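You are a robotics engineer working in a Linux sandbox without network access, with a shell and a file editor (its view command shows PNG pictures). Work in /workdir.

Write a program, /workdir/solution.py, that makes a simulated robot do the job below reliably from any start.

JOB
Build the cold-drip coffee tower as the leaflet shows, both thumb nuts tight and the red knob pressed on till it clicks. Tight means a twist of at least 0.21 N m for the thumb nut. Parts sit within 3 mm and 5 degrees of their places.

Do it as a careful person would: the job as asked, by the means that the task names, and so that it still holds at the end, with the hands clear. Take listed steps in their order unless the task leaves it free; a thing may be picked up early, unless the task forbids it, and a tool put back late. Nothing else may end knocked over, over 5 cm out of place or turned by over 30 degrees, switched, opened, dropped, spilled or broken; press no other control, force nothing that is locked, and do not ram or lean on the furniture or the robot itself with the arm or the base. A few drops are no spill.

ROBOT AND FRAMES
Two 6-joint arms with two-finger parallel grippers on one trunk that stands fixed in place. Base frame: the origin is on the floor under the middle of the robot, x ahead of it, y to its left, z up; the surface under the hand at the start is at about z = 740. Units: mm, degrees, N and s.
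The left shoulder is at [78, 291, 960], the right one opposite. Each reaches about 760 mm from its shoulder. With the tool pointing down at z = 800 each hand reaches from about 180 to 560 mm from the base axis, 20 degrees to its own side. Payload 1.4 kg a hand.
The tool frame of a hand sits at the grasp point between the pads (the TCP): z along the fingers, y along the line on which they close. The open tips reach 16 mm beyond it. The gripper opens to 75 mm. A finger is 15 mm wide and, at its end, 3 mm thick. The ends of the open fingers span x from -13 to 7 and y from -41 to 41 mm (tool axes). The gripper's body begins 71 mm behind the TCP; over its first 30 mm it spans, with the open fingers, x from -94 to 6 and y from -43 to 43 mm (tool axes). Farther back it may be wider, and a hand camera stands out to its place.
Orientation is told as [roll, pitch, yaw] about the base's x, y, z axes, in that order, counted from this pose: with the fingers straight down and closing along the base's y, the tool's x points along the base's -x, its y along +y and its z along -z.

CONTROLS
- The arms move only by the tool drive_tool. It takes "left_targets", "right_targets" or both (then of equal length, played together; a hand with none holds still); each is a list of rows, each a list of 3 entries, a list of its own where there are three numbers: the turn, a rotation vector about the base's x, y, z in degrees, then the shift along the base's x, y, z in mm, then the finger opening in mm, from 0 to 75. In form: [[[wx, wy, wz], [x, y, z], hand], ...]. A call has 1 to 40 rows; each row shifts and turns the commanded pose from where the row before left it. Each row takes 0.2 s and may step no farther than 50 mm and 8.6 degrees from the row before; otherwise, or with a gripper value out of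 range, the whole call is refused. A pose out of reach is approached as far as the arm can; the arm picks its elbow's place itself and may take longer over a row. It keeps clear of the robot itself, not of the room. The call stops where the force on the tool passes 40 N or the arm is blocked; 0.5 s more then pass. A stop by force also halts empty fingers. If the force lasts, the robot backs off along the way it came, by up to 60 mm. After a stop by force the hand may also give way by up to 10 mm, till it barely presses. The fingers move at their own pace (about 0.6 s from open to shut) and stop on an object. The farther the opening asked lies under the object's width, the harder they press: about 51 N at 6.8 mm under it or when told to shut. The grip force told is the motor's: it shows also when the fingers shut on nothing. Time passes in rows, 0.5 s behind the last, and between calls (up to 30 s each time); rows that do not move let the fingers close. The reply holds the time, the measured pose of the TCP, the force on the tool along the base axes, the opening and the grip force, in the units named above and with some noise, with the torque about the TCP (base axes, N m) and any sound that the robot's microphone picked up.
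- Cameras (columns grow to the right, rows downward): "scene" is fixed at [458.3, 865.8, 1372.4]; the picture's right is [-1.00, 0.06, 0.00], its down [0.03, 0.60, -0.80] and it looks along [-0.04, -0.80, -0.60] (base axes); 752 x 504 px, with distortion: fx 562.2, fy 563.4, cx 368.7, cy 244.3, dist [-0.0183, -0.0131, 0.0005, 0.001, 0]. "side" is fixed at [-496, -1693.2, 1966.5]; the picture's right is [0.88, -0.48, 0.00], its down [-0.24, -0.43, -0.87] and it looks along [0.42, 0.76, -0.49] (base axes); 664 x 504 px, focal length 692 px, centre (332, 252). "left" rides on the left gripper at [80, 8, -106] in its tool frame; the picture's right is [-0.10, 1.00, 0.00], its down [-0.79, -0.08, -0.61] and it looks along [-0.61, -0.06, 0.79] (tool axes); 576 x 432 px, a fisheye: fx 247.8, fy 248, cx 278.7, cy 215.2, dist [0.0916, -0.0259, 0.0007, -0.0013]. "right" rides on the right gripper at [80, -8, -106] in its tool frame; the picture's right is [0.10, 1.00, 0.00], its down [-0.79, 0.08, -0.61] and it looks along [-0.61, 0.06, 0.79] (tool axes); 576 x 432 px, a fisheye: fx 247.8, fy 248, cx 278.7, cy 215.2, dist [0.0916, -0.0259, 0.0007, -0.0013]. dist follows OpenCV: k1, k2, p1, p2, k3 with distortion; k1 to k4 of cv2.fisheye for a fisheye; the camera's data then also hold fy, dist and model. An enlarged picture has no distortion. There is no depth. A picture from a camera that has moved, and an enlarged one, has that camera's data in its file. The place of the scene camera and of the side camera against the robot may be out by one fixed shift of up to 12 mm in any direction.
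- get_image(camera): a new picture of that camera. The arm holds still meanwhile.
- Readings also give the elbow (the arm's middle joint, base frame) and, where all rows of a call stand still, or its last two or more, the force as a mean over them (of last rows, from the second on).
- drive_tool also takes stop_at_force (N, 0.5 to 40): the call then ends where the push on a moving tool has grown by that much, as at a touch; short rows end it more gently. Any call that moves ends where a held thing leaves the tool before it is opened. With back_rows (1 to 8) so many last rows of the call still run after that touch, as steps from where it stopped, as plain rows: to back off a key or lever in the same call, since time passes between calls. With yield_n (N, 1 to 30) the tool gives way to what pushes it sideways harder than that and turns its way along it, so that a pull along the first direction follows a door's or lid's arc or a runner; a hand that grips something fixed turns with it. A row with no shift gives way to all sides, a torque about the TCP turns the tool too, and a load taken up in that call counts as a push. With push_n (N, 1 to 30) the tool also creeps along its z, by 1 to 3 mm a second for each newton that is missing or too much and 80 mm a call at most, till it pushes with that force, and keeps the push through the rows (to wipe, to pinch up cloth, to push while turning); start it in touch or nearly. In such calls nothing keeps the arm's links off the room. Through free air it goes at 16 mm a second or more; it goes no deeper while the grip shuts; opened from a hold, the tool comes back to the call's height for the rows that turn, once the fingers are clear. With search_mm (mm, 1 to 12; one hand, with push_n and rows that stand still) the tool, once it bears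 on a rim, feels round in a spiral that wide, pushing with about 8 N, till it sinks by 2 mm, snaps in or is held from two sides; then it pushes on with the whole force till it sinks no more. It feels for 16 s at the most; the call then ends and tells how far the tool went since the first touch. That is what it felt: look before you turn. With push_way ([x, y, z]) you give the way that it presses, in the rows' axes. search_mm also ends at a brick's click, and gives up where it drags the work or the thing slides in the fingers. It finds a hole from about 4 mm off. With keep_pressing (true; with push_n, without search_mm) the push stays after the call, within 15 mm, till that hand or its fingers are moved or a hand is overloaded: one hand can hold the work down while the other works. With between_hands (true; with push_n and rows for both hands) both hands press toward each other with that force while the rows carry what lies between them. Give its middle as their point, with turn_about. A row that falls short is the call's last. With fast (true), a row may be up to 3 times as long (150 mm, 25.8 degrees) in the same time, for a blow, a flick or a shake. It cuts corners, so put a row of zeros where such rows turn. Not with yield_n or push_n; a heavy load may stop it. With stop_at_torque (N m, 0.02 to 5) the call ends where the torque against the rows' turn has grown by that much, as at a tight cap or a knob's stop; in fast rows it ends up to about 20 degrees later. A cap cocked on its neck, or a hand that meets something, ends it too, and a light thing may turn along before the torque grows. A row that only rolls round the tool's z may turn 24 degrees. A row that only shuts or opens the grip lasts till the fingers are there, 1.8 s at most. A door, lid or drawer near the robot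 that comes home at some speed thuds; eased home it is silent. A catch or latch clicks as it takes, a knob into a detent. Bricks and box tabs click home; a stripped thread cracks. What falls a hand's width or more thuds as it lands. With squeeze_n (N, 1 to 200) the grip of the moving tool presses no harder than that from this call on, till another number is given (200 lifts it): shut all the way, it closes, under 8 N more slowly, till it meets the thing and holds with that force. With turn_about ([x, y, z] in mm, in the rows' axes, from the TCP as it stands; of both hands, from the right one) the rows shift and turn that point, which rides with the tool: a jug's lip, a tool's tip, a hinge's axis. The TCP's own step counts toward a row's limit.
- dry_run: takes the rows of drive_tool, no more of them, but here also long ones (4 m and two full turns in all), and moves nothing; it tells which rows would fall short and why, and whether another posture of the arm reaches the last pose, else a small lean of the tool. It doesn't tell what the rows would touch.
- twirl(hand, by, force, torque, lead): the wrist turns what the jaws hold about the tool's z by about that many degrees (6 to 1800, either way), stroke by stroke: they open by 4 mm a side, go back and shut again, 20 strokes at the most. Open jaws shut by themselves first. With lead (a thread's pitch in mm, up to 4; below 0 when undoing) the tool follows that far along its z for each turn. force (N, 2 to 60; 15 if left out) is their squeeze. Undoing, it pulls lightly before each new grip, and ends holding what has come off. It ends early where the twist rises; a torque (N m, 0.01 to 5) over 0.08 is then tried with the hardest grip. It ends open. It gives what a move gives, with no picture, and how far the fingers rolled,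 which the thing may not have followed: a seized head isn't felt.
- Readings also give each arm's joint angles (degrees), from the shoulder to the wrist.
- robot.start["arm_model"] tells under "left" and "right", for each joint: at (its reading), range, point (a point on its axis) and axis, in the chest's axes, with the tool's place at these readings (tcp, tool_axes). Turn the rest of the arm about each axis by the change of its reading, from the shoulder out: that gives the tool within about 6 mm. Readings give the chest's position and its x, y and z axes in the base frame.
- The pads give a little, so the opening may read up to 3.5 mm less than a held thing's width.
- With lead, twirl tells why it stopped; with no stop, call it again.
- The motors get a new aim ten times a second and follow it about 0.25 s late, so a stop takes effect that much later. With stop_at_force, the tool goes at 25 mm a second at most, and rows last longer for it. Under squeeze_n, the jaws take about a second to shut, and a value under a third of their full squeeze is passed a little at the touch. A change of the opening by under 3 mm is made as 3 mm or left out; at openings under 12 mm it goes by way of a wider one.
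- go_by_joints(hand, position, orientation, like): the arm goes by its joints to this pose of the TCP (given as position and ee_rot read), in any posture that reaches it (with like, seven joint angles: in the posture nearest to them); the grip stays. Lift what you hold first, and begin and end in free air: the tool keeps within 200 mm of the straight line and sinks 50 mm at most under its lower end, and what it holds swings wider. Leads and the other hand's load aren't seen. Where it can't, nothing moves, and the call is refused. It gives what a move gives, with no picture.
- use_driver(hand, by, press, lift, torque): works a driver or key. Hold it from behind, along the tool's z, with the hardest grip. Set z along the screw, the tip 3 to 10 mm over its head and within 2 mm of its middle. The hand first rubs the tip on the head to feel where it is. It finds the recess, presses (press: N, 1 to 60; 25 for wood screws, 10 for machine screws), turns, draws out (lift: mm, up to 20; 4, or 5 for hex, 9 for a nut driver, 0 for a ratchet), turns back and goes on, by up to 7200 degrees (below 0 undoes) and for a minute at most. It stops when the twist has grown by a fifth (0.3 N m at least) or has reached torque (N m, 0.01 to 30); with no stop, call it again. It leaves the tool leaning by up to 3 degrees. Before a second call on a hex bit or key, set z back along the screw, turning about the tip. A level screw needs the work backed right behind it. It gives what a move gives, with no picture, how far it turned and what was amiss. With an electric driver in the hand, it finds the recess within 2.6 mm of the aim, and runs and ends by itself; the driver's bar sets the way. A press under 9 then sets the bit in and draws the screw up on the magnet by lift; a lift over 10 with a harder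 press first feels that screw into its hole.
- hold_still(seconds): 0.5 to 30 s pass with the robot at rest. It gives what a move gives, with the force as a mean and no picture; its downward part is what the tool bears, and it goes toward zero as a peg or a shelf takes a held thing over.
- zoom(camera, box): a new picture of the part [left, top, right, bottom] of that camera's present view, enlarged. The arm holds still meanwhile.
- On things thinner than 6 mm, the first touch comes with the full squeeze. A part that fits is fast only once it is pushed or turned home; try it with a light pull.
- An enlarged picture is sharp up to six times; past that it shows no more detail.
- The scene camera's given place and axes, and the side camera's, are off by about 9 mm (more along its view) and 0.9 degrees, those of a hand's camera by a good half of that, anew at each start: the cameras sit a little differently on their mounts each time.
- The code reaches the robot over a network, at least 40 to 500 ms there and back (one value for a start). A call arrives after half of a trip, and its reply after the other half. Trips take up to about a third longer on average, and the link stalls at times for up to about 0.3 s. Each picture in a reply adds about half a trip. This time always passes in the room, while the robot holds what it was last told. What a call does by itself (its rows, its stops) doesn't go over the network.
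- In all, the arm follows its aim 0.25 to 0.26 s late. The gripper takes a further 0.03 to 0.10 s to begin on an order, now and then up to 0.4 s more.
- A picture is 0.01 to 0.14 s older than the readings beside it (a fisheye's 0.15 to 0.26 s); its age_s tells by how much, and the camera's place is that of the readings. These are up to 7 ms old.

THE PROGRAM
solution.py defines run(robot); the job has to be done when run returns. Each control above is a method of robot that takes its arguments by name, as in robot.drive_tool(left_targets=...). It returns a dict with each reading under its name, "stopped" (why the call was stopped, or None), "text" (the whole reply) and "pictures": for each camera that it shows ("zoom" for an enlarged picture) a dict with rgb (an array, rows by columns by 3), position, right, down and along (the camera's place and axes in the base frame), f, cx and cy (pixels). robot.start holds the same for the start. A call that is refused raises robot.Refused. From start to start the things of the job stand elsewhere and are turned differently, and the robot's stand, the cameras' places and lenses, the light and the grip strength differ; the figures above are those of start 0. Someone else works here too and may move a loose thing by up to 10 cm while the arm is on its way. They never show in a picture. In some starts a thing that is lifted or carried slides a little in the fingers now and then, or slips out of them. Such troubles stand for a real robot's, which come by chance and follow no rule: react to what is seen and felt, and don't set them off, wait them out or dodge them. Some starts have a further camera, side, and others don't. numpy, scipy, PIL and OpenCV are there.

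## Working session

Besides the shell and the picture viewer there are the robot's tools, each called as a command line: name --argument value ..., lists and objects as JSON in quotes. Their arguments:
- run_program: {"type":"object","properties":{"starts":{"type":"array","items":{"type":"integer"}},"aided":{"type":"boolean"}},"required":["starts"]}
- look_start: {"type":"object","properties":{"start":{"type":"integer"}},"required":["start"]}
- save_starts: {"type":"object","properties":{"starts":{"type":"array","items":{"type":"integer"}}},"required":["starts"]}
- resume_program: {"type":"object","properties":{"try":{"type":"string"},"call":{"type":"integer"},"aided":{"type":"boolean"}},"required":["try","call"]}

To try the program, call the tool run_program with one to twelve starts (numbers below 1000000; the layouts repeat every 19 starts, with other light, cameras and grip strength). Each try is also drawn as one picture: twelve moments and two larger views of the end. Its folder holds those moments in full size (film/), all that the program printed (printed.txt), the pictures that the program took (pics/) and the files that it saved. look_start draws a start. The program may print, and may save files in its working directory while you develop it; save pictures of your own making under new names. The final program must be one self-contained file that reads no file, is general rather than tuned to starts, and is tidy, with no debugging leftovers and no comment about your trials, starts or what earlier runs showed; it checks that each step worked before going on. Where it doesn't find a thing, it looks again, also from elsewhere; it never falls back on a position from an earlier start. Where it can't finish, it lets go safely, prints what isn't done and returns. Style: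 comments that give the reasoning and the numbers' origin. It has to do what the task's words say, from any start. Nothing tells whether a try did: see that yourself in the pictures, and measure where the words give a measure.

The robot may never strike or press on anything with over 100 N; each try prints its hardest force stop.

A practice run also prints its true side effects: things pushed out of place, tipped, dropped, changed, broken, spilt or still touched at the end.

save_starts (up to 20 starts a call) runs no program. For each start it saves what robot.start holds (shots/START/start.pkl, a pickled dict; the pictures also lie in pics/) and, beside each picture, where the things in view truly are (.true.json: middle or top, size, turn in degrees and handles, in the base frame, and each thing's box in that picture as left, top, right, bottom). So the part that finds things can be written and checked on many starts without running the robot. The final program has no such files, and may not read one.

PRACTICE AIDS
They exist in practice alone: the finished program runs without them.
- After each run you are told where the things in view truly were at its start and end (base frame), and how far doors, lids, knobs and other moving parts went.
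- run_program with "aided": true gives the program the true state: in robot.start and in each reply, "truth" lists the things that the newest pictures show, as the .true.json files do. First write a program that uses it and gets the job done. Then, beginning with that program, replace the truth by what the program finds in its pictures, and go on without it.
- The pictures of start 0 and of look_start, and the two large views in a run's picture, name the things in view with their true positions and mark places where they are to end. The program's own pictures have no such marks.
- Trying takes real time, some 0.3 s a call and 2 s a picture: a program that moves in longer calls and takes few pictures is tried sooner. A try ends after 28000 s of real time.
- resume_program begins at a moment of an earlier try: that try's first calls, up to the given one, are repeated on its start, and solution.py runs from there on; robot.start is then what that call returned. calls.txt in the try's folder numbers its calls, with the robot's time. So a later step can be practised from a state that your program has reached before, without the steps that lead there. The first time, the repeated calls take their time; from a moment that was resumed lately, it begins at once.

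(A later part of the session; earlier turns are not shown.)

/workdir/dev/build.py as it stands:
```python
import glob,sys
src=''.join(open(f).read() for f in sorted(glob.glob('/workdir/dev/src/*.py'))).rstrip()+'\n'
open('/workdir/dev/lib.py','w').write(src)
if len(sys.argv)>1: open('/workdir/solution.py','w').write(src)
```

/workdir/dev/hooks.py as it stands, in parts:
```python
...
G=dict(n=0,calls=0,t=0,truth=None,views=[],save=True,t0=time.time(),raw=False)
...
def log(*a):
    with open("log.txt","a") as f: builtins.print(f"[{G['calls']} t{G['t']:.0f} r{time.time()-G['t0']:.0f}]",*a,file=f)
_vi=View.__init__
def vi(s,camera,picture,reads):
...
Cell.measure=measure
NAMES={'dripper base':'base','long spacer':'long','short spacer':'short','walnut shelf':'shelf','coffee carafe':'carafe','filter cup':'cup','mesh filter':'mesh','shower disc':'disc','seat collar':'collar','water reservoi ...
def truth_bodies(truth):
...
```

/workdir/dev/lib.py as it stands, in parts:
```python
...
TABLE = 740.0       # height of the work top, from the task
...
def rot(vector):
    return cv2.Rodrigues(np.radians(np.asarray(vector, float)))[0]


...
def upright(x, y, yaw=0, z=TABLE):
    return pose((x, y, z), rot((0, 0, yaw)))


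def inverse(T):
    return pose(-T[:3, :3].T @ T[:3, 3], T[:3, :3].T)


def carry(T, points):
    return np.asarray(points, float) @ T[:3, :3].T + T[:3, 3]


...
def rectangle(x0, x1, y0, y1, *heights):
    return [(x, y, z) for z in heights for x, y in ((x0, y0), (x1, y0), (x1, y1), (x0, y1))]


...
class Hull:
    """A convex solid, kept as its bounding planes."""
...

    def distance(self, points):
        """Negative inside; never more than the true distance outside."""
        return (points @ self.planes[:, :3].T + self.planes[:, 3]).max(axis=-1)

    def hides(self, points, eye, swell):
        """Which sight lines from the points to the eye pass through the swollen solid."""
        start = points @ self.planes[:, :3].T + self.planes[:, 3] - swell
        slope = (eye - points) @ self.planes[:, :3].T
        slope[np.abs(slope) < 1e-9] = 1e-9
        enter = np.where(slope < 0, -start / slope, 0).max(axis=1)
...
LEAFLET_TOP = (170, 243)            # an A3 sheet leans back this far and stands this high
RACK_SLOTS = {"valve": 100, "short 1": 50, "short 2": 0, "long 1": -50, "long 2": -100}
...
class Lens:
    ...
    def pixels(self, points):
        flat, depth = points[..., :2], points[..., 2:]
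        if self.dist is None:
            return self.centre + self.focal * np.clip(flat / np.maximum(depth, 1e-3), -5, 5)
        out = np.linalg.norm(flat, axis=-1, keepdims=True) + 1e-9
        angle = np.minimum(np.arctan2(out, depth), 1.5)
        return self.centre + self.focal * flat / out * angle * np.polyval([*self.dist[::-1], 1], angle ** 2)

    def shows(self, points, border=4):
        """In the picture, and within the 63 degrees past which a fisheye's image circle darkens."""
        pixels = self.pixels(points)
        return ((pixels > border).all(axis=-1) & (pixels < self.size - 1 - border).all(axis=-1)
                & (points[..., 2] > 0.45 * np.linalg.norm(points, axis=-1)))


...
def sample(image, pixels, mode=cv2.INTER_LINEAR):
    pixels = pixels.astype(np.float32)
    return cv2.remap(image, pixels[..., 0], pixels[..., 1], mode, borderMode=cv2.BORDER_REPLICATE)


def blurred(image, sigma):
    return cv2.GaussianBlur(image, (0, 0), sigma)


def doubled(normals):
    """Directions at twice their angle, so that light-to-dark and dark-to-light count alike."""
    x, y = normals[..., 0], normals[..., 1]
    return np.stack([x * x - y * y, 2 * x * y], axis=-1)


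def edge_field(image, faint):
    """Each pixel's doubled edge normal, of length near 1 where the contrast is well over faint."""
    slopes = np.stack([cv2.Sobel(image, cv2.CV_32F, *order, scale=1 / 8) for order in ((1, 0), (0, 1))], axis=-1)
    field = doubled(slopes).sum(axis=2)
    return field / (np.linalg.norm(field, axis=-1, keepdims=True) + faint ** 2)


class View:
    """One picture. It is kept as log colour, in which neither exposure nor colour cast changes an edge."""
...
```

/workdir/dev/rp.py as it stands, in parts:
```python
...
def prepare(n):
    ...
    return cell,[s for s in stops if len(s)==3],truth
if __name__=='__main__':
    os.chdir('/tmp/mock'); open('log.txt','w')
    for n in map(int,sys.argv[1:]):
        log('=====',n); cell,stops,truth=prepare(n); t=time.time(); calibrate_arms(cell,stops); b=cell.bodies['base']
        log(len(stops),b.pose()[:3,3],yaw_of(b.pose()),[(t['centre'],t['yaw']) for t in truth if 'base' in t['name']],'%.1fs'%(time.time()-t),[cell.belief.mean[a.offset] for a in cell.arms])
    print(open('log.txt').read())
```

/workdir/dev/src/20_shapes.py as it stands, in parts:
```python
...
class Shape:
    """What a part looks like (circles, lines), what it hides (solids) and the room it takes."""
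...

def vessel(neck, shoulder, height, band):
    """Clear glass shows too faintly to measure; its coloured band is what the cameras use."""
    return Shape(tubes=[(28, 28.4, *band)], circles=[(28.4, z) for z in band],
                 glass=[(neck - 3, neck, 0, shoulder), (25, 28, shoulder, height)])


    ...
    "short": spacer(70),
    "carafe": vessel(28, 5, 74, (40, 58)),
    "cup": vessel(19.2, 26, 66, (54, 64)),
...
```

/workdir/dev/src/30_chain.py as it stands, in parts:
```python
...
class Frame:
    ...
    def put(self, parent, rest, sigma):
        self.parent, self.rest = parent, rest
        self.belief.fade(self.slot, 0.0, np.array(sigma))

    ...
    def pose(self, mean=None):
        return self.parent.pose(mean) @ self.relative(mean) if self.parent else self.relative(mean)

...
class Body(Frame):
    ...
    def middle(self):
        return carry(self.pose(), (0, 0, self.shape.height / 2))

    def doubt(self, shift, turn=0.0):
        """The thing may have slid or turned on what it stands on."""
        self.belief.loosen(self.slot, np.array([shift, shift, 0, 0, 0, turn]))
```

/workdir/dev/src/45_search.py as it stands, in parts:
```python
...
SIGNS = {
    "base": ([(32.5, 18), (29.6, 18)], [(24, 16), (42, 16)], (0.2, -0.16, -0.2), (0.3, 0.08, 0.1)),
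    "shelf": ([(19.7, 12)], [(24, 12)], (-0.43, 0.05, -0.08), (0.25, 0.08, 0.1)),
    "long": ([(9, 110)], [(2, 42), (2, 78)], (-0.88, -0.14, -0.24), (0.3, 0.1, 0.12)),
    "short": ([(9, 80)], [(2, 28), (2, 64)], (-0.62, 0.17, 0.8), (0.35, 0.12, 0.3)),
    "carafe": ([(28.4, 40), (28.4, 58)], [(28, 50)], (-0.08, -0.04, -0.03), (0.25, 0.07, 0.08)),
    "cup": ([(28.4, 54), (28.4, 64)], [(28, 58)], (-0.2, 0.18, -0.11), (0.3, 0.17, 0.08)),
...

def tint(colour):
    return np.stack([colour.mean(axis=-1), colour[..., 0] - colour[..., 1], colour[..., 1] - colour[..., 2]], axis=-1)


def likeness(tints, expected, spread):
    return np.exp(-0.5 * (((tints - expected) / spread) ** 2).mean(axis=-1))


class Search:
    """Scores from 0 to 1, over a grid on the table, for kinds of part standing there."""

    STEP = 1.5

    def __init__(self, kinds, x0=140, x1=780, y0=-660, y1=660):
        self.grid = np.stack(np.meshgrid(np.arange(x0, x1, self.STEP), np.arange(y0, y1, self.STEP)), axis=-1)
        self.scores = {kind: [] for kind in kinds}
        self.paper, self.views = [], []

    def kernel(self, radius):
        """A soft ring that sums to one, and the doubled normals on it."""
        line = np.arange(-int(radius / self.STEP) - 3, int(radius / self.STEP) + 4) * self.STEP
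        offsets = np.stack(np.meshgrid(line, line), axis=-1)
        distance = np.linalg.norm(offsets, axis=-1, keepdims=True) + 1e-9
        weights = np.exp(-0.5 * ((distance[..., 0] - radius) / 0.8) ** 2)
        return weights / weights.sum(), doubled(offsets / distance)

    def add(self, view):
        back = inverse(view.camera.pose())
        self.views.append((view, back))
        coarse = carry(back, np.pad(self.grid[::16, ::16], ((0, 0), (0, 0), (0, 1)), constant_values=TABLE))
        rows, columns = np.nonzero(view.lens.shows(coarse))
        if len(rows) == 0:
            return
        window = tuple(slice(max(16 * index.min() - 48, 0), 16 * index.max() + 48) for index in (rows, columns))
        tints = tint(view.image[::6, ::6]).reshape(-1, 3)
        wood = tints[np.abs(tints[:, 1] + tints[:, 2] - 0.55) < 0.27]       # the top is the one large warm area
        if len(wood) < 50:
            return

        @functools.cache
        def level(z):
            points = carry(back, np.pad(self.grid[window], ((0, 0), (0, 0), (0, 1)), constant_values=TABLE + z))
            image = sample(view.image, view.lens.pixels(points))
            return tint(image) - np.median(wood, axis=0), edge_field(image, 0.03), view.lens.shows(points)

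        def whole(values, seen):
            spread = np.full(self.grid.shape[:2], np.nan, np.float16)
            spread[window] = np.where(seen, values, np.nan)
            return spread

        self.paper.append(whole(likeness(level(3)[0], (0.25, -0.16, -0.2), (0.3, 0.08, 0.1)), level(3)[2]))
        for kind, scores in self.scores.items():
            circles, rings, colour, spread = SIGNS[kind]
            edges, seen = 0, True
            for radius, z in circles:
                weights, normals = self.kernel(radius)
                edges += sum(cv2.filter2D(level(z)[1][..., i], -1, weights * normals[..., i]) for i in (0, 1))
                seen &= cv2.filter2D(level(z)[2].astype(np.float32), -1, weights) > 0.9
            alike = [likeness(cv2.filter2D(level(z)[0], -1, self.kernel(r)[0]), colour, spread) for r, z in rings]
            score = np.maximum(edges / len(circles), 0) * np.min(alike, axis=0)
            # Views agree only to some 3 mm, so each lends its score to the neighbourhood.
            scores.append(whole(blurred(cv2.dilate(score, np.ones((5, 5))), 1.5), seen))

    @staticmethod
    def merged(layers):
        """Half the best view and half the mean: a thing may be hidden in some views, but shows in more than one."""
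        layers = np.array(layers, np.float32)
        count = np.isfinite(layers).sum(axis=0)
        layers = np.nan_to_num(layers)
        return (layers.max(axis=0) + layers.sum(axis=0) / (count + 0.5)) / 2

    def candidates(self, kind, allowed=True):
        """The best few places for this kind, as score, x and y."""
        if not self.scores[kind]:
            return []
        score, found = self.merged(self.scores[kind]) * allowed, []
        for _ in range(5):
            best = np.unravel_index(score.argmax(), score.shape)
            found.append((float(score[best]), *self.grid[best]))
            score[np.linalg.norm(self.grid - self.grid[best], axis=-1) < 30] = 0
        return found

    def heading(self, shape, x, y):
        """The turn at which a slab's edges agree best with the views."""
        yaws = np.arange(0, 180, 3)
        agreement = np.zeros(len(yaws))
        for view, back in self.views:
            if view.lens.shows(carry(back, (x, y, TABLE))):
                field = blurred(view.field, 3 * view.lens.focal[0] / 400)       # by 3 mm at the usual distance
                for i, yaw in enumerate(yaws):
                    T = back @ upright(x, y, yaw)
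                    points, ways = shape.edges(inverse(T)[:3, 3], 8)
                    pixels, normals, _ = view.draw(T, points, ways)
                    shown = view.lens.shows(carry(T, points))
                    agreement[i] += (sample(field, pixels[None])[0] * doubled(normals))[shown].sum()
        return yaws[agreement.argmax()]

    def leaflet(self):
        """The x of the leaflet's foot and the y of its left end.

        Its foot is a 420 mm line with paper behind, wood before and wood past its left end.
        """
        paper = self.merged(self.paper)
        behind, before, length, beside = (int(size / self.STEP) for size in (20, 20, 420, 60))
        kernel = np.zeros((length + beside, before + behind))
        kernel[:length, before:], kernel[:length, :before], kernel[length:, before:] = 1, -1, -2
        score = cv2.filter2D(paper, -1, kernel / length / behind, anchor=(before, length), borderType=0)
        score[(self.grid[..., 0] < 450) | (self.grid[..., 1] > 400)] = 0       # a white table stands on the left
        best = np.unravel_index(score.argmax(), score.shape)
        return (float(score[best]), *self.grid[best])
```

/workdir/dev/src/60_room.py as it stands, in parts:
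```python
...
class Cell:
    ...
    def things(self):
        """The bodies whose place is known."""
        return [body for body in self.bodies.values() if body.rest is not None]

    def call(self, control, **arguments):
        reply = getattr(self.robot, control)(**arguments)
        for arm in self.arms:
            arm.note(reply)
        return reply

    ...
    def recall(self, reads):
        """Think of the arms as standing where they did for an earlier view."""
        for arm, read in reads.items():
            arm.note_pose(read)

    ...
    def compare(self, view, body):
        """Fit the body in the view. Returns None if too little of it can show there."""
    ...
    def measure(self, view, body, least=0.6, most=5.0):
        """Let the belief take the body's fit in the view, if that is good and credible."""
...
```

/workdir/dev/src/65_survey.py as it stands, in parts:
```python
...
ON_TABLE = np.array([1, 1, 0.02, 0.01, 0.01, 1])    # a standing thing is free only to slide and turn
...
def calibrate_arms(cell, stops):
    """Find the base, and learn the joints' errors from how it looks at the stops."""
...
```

```bash
cd /workdir && python3 - <<'E'
s=open('dev/src/45_search.py').read()
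a=s.index("class Search:"); b=s.index("    def heading(self")
s=s[:a]+'''class Search:
    """Scores from 0 to 1, over a grid on the table, for kinds of part standing there."""

    STEP = 1.5

    def __init__(self, kinds, x0=140, x1=780, y0=-660, y1=660):
        self.grid = np.stack(np.meshgrid(np.arange(x0, x1, self.STEP), np.arange(y0, y1, self.STEP)), axis=-1)
        # Per kind, over the views: the best score, the sum of scores and their number.
        self.tallies = {kind: np.zeros((3, *self.grid.shape[:2]), np.float32) for kind in (*kinds, "paper")}
        self.views = []

    def kernel(self, radius):
        """A soft ring that sums to one, and the doubled normals on it."""
        line = np.arange(-int(radius / self.STEP) - 2, int(radius / self.STEP) + 3) * self.STEP
        offsets = np.stack(np.meshgrid(line, line), axis=-1)
        distance = np.linalg.norm(offsets, axis=-1, keepdims=True) + 1e-9
        weights = np.exp(-0.5 * ((distance[..., 0] - radius) / 0.8) ** 2)
        return weights / weights.sum(), doubled(offsets / distance)

    def add(self, view):
        back = inverse(view.camera.pose())
        self.views.append((view, back))
        coarse = carry(back, np.pad(self.grid[::16, ::16], ((0, 0), (0, 0), (0, 1)), constant_values=TABLE))
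        rows, columns = np.nonzero(view.lens.shows(coarse) & (np.linalg.norm(coarse, axis=-1) < 700))
        tints = tint(view.image[::6, ::6]).reshape(-1, 3)
        wood = tints[np.abs(tints[:, 1] + tints[:, 2] - 0.55) < 0.27]       # the top is the one large warm area
        if len(rows) == 0 or len(wood) < 50:
            return
        window = tuple(slice(max(16 * index.min() - 32, 0), 16 * index.max() + 32) for index in (rows, columns))
        table = carry(back, np.pad(self.grid[window], ((0, 0), (0, 0), (0, 1)), constant_values=TABLE))
        table, up = table.astype(np.float32), back[:3, 2].astype(np.float32)

        @functools.cache
        def level(z):
            image = sample(view.image, view.lens.pixels(table + z * up))
            return tint(image) - np.median(wood, axis=0), edge_field(image, 0.03)

        @functools.cache
        def circle(radius, z):
            weights, normals = self.kernel(radius)
            return sum(cv2.filter2D(level(z)[1][..., i], -1, weights * normals[..., i]) for i in (0, 1))

        @functools.cache
        def shown(z):
            """How many mm inside the picture's border a point of this level lies."""
            inside = view.lens.shows(table + z * up).astype(np.uint8)
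            return cv2.distanceTransform(inside, cv2.DIST_L2, 3) * self.STEP

        for kind, tally in self.tallies.items():
            if kind == "paper":
                score, seen = likeness(level(3)[0], *WHITE), shown(3) > 0
            else:
                circles, rings, colour, spread = SIGNS[kind]
                alike = [likeness(cv2.filter2D(level(z)[0], -1, self.kernel(r)[0]), colour, spread) for r, z in rings]
                score = np.maximum(np.mean([circle(*each) for each in circles], axis=0), 0) * np.min(alike, axis=0)
                # Views agree only to some 3 mm, so each lends its score to the neighbourhood.
                score = blurred(cv2.dilate(score, np.ones((4, 4))), 1.5)
                seen = shown(circles[0][1]) > 0.85 * circles[0][0]
            tally[0][window] = np.maximum(tally[0][window], score * seen)
            tally[1][window] += score * seen
            tally[2][window] += seen

    def score(self, kind):
        """A blend of the best view and the mean: a thing may be hidden in some views, but shows in more than one."""
        best, total, count = self.tallies[kind]
        return (best + 2 * total / (count + 0.5)) / 3

    def candidates(self, kind, allowed=True, count=5):
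        """The best few places for this kind, as score, x and y."""
        score, found = self.score(kind) * allowed, []
        for _ in range(count):
            best = np.unravel_index(score.argmax(), score.shape)
            found.append((float(score[best]), *self.grid[best]))
            score[np.linalg.norm(self.grid - self.grid[best], axis=-1) < 25] = 0
        return found

    def rack(self, allowed=True):
        """The score, x, y and turn of the rack, from the row of four spacers that stand on it."""
        scores = {kind: self.score(kind) * allowed for kind in ("long", "short")}
        best = (0, 0, 0, 0)
        for yaw in np.arange(0, 360, 2):
            way = rot((0, 0, yaw))[:2, 0] / self.STEP
            total = sum(cv2.warpAffine(scores[name.split()[0]], np.c_[np.eye(2), -slot * way], self.grid.shape[1::-1],
                                       flags=cv2.INTER_NEAREST) for name, slot in RACK_SLOTS.items() if name != "valve")
            place = np.unravel_index(total.argmax(), total.shape)
            best = max(best, (total[place] / 4, *self.grid[place], yaw))
        return best

'''+s[b:]
s=s.replace("paper = self.merged(self.paper)","paper = self.score(\"paper\")")
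s=s.replace('''

def tint(colour)''','''WHITE = ((0.25, -0.16, -0.2), (0.3, 0.08, 0.1))


def tint(colour)''')
open('dev/src/45_search.py','w').write(s)
E
cat >> dev/src/65_survey.py <<'E'


def credit(cell, body, views):
    """How well the body fits the views where it is now thought to stand, from 0 to 1."""
    qualities = []
    for view in views:
        cell.recall(view.reads)
        if view.lens.shows(carry(inverse(view.camera.pose()), body.middle())):
            fit = cell.compare(view, body)
            if fit and fit.share > 0.4:
                qualities.append(fit.quality)
    best = sorted(qualities)[-3:]       # something that is not yet known may hide it in the other views
    return sum(best) / (len(best) + 0.15)


def identify(cell, body, search, views, allowed):
    """Put the body at the candidate that fits best, if any is convincing."""
    for other in cell.things():
        if other is not body and other.parent is None and other.kind != "leaflet":
            allowed = allowed & (other.distance(search.grid) > min(body.shape.radius, 28) - 4)
    rated = []
    candidates = search.candidates(body.kind, allowed, 3)
    for score, x, y in candidates:
        if score > max(0.1, 0.6 * candidates[0][0]):
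            T = upright(x, y, search.heading(body.shape, x, y) if body.shape.slab else 0)
            body.put(None, T, ON_TABLE * 3)
            rated.append((score, credit(cell, body, views), T))
    body.rest = None
    G['rated'] = [(round(a, 2), round(b, 2), T[:2, 3].round()) for a, b, T in rated]
    score, fit, T = max(rated, key=lambda each: each[0] + 2 * each[1], default=(0, 0, None))
    if score + 2 * fit < 1.4:
        return False
    body.put(None, T, ON_TABLE * 5)
    return True


def furnish(cell, search):
    """Place the leaflet, and with it the wall and the next work place. Returns where parts may lie.

    The leaflet stands 400 mm from the top's front edge and 200 mm from the wall. The top ends
    520 mm to its left, and another job's kit and leaflet begin 70 mm to its right.
    """
    _, foot, left = search.leaflet()
    cell.bodies["leaflet"].put(None, upright(foot, left - 210), ON_TABLE * (5, 5, 1, 1, 1, 0.5))
    top_x, top_z = foot + LEAFLET_TOP[0], TABLE + LEAFLET_TOP[1]
    cell.fixtures += [Hull([(x, y, z) for y in (-900, left + 4) for x, z in
                            ((foot - 4, TABLE), (top_x - 4, top_z + 4), (foot + 200, top_z), (foot + 200, TABLE))]),
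                      Hull(rectangle(foot + 195, foot + 300, -900, 900, TABLE, 1600)),
                      Hull(rectangle(foot - 400, foot, -900, left - 510, TABLE, TABLE + 90))]
    cell.bounds = (foot - 400, foot, left - 470, left + 520)
    return cell.on_top(search.grid)


def find_all(cell, stops):
    views = [view for _, *enlarged in stops for view in enlarged]
    search = Search([kind for kind in SIGNS if kind != "base"])
    for view in views:
        cell.recall(view.reads)
        search.add(view)
    allowed = furnish(cell, search)
    _, x, y, yaw = search.rack(allowed)
    cell.bodies["rack"].put(None, upright(x, y, yaw), ON_TABLE * (4, 4, 1, 1, 1, 2))
    for name, slot in RACK_SLOTS.items():
        cell.bodies[name].put(cell.bodies["rack"], pose((slot, 0, 10)), ON_TABLE * 0.7)
    # The boldest kinds come first, so that faint ones need not be told from them.
    for name in ("knob", "nut 1", "nut 2", "collar", "lid", "disc", "shelf 1", "shelf 2", "mesh",
                 "reservoir", "cup", "carafe"):
        ok = identify(cell, cell.bodies[name], search, views, allowed)
        log(name, ok, G['rated'])
    for view in views:
        cell.recall(view.reads)
        for body in cell.things():
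            if body.kind not in ("leaflet", "rack", "valve"):
                cell.measure(view, body, least=0.65, most=4)
E
python3 - <<'E'
s=open('/workdir/dev/src/30_chain.py').read()
s=s.replace('''    def doubt(self''','''    def distance(self, points):
        """How far points of the table (x, y) lie outside its footprint."""
        T = self.pose()
        local = np.abs((points - T[:2, 3]) @ T[:2, :2])
        if self.shape.slab:
            return np.linalg.norm(np.maximum(local - np.divide(self.shape.slab[:2], 2), 0), axis=-1)
        return np.linalg.norm(local, axis=-1) - self.shape.radius

    def doubt(self''')
open('/workdir/dev/src/30_chain.py','w').write(s)
s=open('/workdir/dev/src/60_room.py').read()
s=s.replace('''    def call(self''','''    def on_top(self, points):
        """Which points (x, y) lie on this job's part of the work top."""
        near, foot, right, left = self.bounds
        x, y = points[..., 0], points[..., 1]
        return (x > near) & (y > right) & (y < left) & (x < np.where(y > left - 520, foot + 195, foot))

    def call(self''')
open('/workdir/dev/src/60_room.py','w').write(s)
s=open('/workdir/dev/hooks.py').read()
s=s.replace("_vi=View.__init__","lib.log=log; lib.G=G\n_vi=View.__init__")
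s+='''def truth_errors(cell,truth):
    """per body: distance to nearest truth of its kind after a best rigid alignment"""
    P=[];Q=[];N=[]
    for b in cell.things():
        c=[t for t in truth if NAMES.get(t['name'])==b.kind]
        if c:
            p=b.middle(); t=min(c,key=lambda t:np.linalg.norm(p-t['centre'])); P.append(p[:2]);Q.append(t['centre'][:2]);N.append(b.name)
    P,Q=np.array(P),np.array(Q,float); k=np.linalg.norm(P-Q,axis=1)<35
    a,b=P[k]-P[k].mean(0),Q[k]-Q[k].mean(0); th=np.degrees(np.arctan2((a[:,0]*b[:,1]-a[:,1]*b[:,0]).sum(),(a*b).sum()))
    E=np.linalg.norm((P-P[k].mean(0))@rot((0,0,th))[:2,:2].T+Q[k].mean(0)-Q,axis=1)
    return f'shift{(Q[k]-P[k]).mean(0).round(1)} turn{th:.1f} '+' '.join(f'{n}:{e:.1f}' for n,e in zip(N,E))
'''
open('/workdir/dev/hooks.py','w').write(s)
s=open('/workdir/dev/rp.py').read()
s=s[:s.index("if __name__")]+'''if __name__=='__main__':
    os.chdir('/tmp/mock'); out=f'log{os.getpid()}'; os.makedirs(out,exist_ok=True); os.chdir(out); G['verbose']=0
    for n in map(int,sys.argv[1:]):
        log('=====',n); cell,stops,truth=prepare(n); calibrate_arms(cell,stops); t=time.time(); find_all(cell,stops)
        log('%.1fs'%(time.time()-t),np.round(cell.bounds),truth_errors(cell,truth))
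        pickle.dump({n:b.pose() for n,b in cell.bodies.items() if b.rest is not None},open(f'/workdir/dev/lay{n}.pkl','wb'))
    print(open('log.txt').read())
'''
open('/workdir/dev/rp.py','w').write(s)
E
cd /workdir; python3 dev/build.py; export OMP_NUM_THREADS=1 OPENBLAS_NUM_THREADS=1; (python3 dev/rp.py 0 3 5 7 > /tmp/a.txt 2>&1 & python3 dev/rp.py 10 13 16 17 > /tmp/b.txt 2>&1; wait); cat /tmp/a.txt /tmp/b.txt | cut -d']' -f2- | sed 's/np.float64//g; s/array//g; s/[()]//g; s/True//; s/  */ /g'
```

```text
/workdir/dev/lib.py:729: RuntimeWarning: overflow encountered in multiply
 return cv2.distanceTransforminside, cv2.DIST_L2, 3 * self.STEP
 ===== 0
 knob [0.57, 0.88, [474., 40.]]
 nut 1 [0.65, 0.93, [510., 396.], 0.63, 0.88, [659., 459.], 0.46, 0.48, [706., 192.]]
 nut 2 [0.63, 0.88, [659., 459.], 0.46, 0.48, [706., 192.], 0.45, 0.43, [680., 248.]]
 collar [0.71, 0.78, [ 484., -345.]]
 lid [0.66, 0.85, [346., -94.]]
 disc [0.62, 0.8, [ 496., -260.]]
 shelf 1 [0.65, 0.93, [431., 346.]]
 shelf 2 [0.33, 0.85, [204., 310.], 0.31, 0.23, [ 262., -236.], 0.3, 0.2, [ 370., -350.]]
 mesh [0.61, 0.88, [ 262., -238.]]
 reservoir [0.65, 0.95, [ 449., -128.]]
 cup [0.7, 0.94, [ 359., -351.]]
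 carafe [0.49, 0.88, [266., 22.]]
 23.4s [ 154. 554. -446. 544.] shift[ -3. -12.3] turn-1.0 base:0.8 long 2:0.8 long 1:0.9 carafe:1.0 shelf 1:1.3 cup:2.3 mesh:1.6 short 2:0.5 short 1:1.2 disc:1.1 shelf 2:1.8 collar:1.5 nut 1:158.7 nut 2:1.6 reservoir:1.0 valve:0.9 lid:0.8
 ===== 3
 knob [0.66, 0.9, [ 406., -142.]]
 nut 1 [0.62, 0.78, [722., 340.], 0.58, 0.92, [294., 27.]]
 nut 2 [0.62, 0.78, [722., 340.]]
 collar [0.68, 0.86, [ 521., -470.]]
 lid [0.58, 0.89, [ 358., -423.]]
 disc [0.64, 0.87, [ 461., -219.]]
 shelf 1 [0.67, 0.94, [436., 222.], 0.66, 0.94, [334., 195.]]
 shelf 2 [0.66, 0.94, [334., 195.]]
 mesh [0.69, 0.93, [ 428., -322.]]
 reservoir [0.58, 0.94, [ 527., -363.]]
 cup [0.66, 0.95, [ 300., -153.]]
 carafe [0.29, 0.77, [674., -12.], 0.28, 0.43, [ 488., -429.], 0.2, 0.27, [ 449., -160.]]
 21.9s [ 218. 618. -544. 446.] shift[ -9. -13.3] turn-2.1 base:0.3 long 2:0.7 long 1:1.1 carafe:0.9 shelf 1:2.0 cup:1.3 mesh:1.8 short 2:0.9 short 1:1.1 disc:1.0 shelf 2:2.3 collar:2.3 nut 1:1.3 nut 2:524.0 reservoir:1.8 valve:1.3 lid:2.9
 ===== 5
 knob [0.43, 0.85, [ 437., -219.], 0.29, 0.88, [ 460., -231.]]
 nut 1 [0.68, 0.93, [340., 470.], 0.59, 0.77, [588., 184.]]
 nut 2 [0.59, 0.77, [588., 184.]]
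 collar [0.57, 0.7, [ 244., -196.]]
 lid [0.65, 0.79, [238., 243.]]
 disc [0.49, 0.78, [ 366., -156.]]
 shelf 1 [0.64, 0.92, [366., 304.], 0.4, 0.27, [ 491., -135.]]
 shelf 2 [0.4, 0.27, [ 491., -135.], 0.33, 0.31, [240., 446.], 0.32, 0.86, [220., 382.]]
 mesh [0.5, 0.86, [ 494., -134.]]
 reservoir [0.35, 0.84, [ 496., -327.], 0.29, 0.68, [514., 165.], 0.28, 0.62, [ 478., -309.]]
 cup [0.58, 0.92, [455., 48.]]
 carafe [0.5, 0.86, [515., 165.]]
 20.0s [ 142. 542. -432. 558.] shift[ 0.9 -8. ] turn-0.2 base:1.0 long 2:0.8 long 1:0.6 carafe:10.5 shelf 1:0.7 cup:0.6 mesh:1.1 short 2:1.2 short 1:0.8 disc:0.9 shelf 2:0.6 collar:0.1 nut 1:378.4 nut 2:0.9 reservoir:1.7 valve:0.6 lid:1.2
 ===== 7
 knob [0.59, 0.89, [428., -33.]]
 nut 1 [0.65, 0.94, [422., 154.], 0.62, 0.89, [304., 333.]]
 nut 2 [0.62, 0.89, [304., 333.]]
 collar [0.69, 0.82, [ 412., -326.]]
 lid [0.69, 0.87, [ 358., -212.]]
 disc [0.59, 0.8, [352., 74.]]
 shelf 1 [0.66, 0.93, [414., 400.], 0.49, 0.85, [706., 292.]]
 shelf 2 [0.49, 0.85, [706., 292.], 0.31, 0.36, [504., 15.]]
 mesh [0.62, 0.88, [510., 3.]]
 reservoir [0.53, 0.93, [ 556., -192.], 0.32, 0.7, [ 455., -198.]]
 cup [0.58, 0.94, [514., -96.]]
 carafe [0.54, 0.83, [ 458., -198.]]
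 18.7s [ 230. 630. -488. 502.] shift[ 1.5 -0.6] turn0.3 base:0.3 long 2:2.3 long 1:0.9 carafe:11.0 shelf 1:2.0 cup:1.8 mesh:1.7 short 2:0.8 short 1:0.8 disc:1.6 shelf 2:0.5 collar:3.5 nut 1:211.9 nut 2:2.2 reservoir:2.7 valve:1.5 lid:2.9

/workdir/dev/lib.py:729: RuntimeWarning: overflow encountered in multiply
 return cv2.distanceTransforminside, cv2.DIST_L2, 3 * self.STEP
 ===== 10
 knob [0.59, 0.82, [472., -8.]]
 nut 1 [0.6, 0.9, [485., 510.], 0.53, 0.85, [652., 434.], 0.39, 0.43, [614., 321.]]
 nut 2 [0.53, 0.84, [652., 434.], 0.39, 0.43, [614., 321.]]
 collar [0.72, 0.72, [474., -88.]]
 lid [0.72, 0.83, [ 359., -218.]]
 disc [0.59, 0.81, [323., -70.]]
 shelf 1 [0.61, 0.91, [464., 334.], 0.59, 0.92, [348., 330.], 0.4, 0.26, [ 358., -321.]]
 shelf 2 [0.59, 0.92, [348., 330.], 0.4, 0.26, [ 358., -321.]]
 mesh [0.72, 0.88, [ 360., -322.]]
 reservoir [0.62, 0.92, [ 503., -244.]]
 cup [0.61, 0.93, [539., 170.]]
 carafe [0.58, 0.81, [552., 30.]]
 23.3s [ 196. 596. -419. 571.] shift[-10.7 6.5] turn1.7 base:3.1 long 2:5.9 long 1:6.3 carafe:2.7 shelf 1:5.0 cup:2.3 mesh:3.1 short 2:6.7 short 1:6.5 disc:3.2 shelf 2:4.8 collar:2.9 nut 1:4.6 nut 2:178.2 reservoir:2.0 valve:8.1 lid:2.4
 ===== 13
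 knob [0.55, 0.88, [ 514., -213.]]
 nut 1 [0.64, 0.93, [384., 404.], 0.6, 0.84, [640., 334.]]
 nut 2 [0.6, 0.84, [640., 334.]]
 collar [0.73, 0.73, [ 450., -250.]]
 lid [0.68, 0.82, [334., 142.]]
 disc [0.62, 0.77, [ 377., -126.], 0.43, 0.46, [ 341., -378.]]
 shelf 1 [0.62, 0.88, [299., 291.], 0.49, 0.91, [701., 198.]]
 shelf 2 [0.49, 0.91, [701., 198.], 0.3, 0.29, [712., 268.]]
 mesh [0.67, 0.87, [402., -39.]]
 reservoir [0.75, 0.95, [ 340., -381.]]
 cup [0.59, 0.93, [518., -82.]]
 carafe [0.54, 0.83, [299., 51.]]
 22.1s [ 205. 605. -462. 528.] shift[-8.4 -2.4] turn0.1 base:1.7 long 2:3.6 long 1:2.6 carafe:1.6 shelf 1:2.2 cup:1.4 mesh:2.8 short 2:1.6 short 1:1.9 disc:3.6 shelf 2:3.0 collar:4.4 nut 1:2.6 nut 2:262.2 reservoir:6.8 valve:1.8 lid:1.3
 ===== 16
 knob [0.64, 0.88, [ 256., -162.]]
 nut 1 [0.68, 0.93, [412., 394.], 0.68, 0.93, [324., 296.]]
 nut 2 [0.68, 0.92, [324., 296.]]
 collar [0.76, 0.81, [ 408., -165.]]
 lid [0.72, 0.81, [278., -50.]]
 disc [0.66, 0.87, [ 510., -147.]]
 shelf 1 [0.61, 0.93, [275., 126.], 0.43, 0.93, [600., 122.]]
 shelf 2 [0.43, 0.93, [600., 122.], 0.35, 0.46, [542., 90.], 0.33, 0.33, [431., -66.]]
 mesh [0.72, 0.91, [436., -63.]]
 reservoir [0.61, 0.95, [ 488., -388.]]
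 cup [0.58, 0.95, [ 502., -264.], 0.36, 0.66, [ 398., -351.]]
 carafe [0.6, 0.84, [ 395., -351.]]
 20.3s [ 202. 602. -467. 523.] shift[-3.1 2.7] turn-0.2 base:0.4 long 2:2.0 long 1:1.5 carafe:10.7 shelf 1:1.3 cup:1.6 mesh:2.0 short 2:0.8 short 1:1.5 disc:1.1 shelf 2:0.2 collar:1.4 nut 1:130.3 nut 2:1.8 reservoir:2.1 valve:0.4 lid:2.3
 ===== 17
 knob [0.54, 0.9, [ 514., -254.]]
 nut 1 [0.69, 0.93, [359., 262.], 0.61, 0.91, [294., -96.]]
 nut 2 [0.61, 0.91, [294., -96.], 0.39, 0.0, [652., 32.]]
 collar [0.72, 0.78, [ 444., -530.]]
 lid [0.61, 0.89, [ 340., -376.]]
 disc [0.6, 0.85, [ 462., -418.]]
 shelf 1 [0.64, 0.92, [296., 135.], 0.64, 0.93, [426., 96.]]
 shelf 2 [0.64, 0.92, [296., 135.]]
 mesh [0.52, 0.86, [635., -70.]]
 reservoir [0.64, 0.94, [ 346., -250.]]
 cup [0.51, 0.95, [ 550., -180.]]
 carafe [0.48, 0.81, [ 545., -358.]]
 18.8s [ 210. 610. -664. 326.] shift[-5. -4.5] turn-0.7 base:0.6 long 2:1.3 long 1:1.5 carafe:0.4 shelf 1:0.9 cup:0.7 mesh:0.5 short 2:1.0 short 1:0.7 disc:1.4 shelf 2:1.0 collar:1.1 nut 1:365.3 nut 2:1.2 reservoir:0.8 valve:0.4 lid:1.4
```

```bash
cd /workdir && python3 - <<'E'
s=open('dev/src/45_search.py').read()
s=s.replace('''How many mm inside the picture's border''','''How many steps inside the picture's border''').replace("cv2.DIST_L2, 3) * self.STEP","cv2.DIST_L2, 3)").replace("> 0.85 * circles[0][0]","> 0.85 * circles[0][0] / self.STEP")
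s=s.replace("[(28.4, 40), (28.4, 58)]","[(28.4, 40), (28.4, 58), (27, 74)]")
open('dev/src/45_search.py','w').write(s)
s=open('dev/src/20_shapes.py').read()
s=s.replace('''def vessel(neck, shoulder, height, band):
    """Clear glass shows too faintly to measure; its coloured band is what the cameras use."""
    return Shape(tubes=[(28, 28.4, *band)], circles=[(28.4, z) for z in band],''','''def vessel(neck, shoulder, height, band, rim=()):
    """Clear glass shows faintly; the cameras go by its coloured band, and by a rim that stands well apart."""
    return Shape(tubes=[(28, 28.4, *band)], circles=[(28.4, z) for z in band] + [(r, height) for r in rim],''').replace("vessel(28, 5, 74, (40, 58))","vessel(28, 5, 74, (40, 58), rim=(25, 28))")
open('dev/src/20_shapes.py','w').write(s)
E
python3 dev/build.py; export OMP_NUM_THREADS=1 OPENBLAS_NUM_THREADS=1; (python3 dev/rp.py 0 3 5 7 > /tmp/a.txt 2>&1 & python3 dev/rp.py 10 13 16 17 > /tmp/b.txt 2>&1; wait); cat /tmp/a.txt /tmp/b.txt | cut -d']' -f2- | sed 's/np.float64//g; s/array//g; s/[()]//g; s/True//; s/  */ /g' | grep carafe | sed 's/.*\(carafe:[0-9.]*\).*/\1/'
```

```text
 carafe [0.5, 0.79, [266., 22.]]
carafe:0.8
 carafe False [0.26, 0.0, [674., -14.], 0.23, 0.33, [ 484., -422.], 0.18, 0.36, [ 468., -466.]]
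 carafe [0.5, 0.85, [515., 164.]]
carafe:0.3
 carafe [0.55, 0.83, [ 456., -200.]]
carafe:2.4
 carafe [0.53, 0.72, [552., 30.]]
carafe:3.0
 carafe [0.53, 0.76, [299., 52.]]
carafe:1.6
 carafe [0.58, 0.84, [ 395., -351.]]
carafe:1.4
 carafe [0.45, 0.76, [ 545., -358.]]
carafe:0.6
```

```bash
cd /workdir; wc dev/src/*.py; ls dev; ls runs
```

```text
   18    63   448 dev/src/00_head.py
  174   844  6490 dev/src/10_geometry.py
  148  1125  8199 dev/src/20_shapes.py
  151   820  6978 dev/src/30_chain.py
  158  1091  8658 dev/src/40_vision.py
  151  1035  8510 dev/src/45_search.py
  115   609  5267 dev/src/50_arm.py
  226  1288 11249 dev/src/60_room.py
  127   864  6405 dev/src/65_survey.py
 1268  7739 62204 total
__pycache__
build.py
cal0.pkl
d1.py
d2.py
dims.py
dims2.py
dims3.py
dims4.py
dims5.py
dims6.py
dims7.py
g1.py
hooks.py
k0.py
lay0.pkl
lay10.pkl
lay13.pkl
lay16.pkl
lay17.pkl
lay3.pkl
lay5.pkl
lay7.pkl
lib.py
m1.py
m2.py
m3.py
mock.py
mont.py
o1.py
o2.py
o3.py
rp.py
src
sv.py
t1.py
v0.py
002_start0
003_start0
004_start0
005_start0
006_start0
007_start0
008_start0
009_start0
009_start1
010_start0
010_start2
011_start0
011_start2
012_start0
012_start10
012_start13
012_start16
012_start17
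012_start3
012_start5
012_start7
013_start0
```

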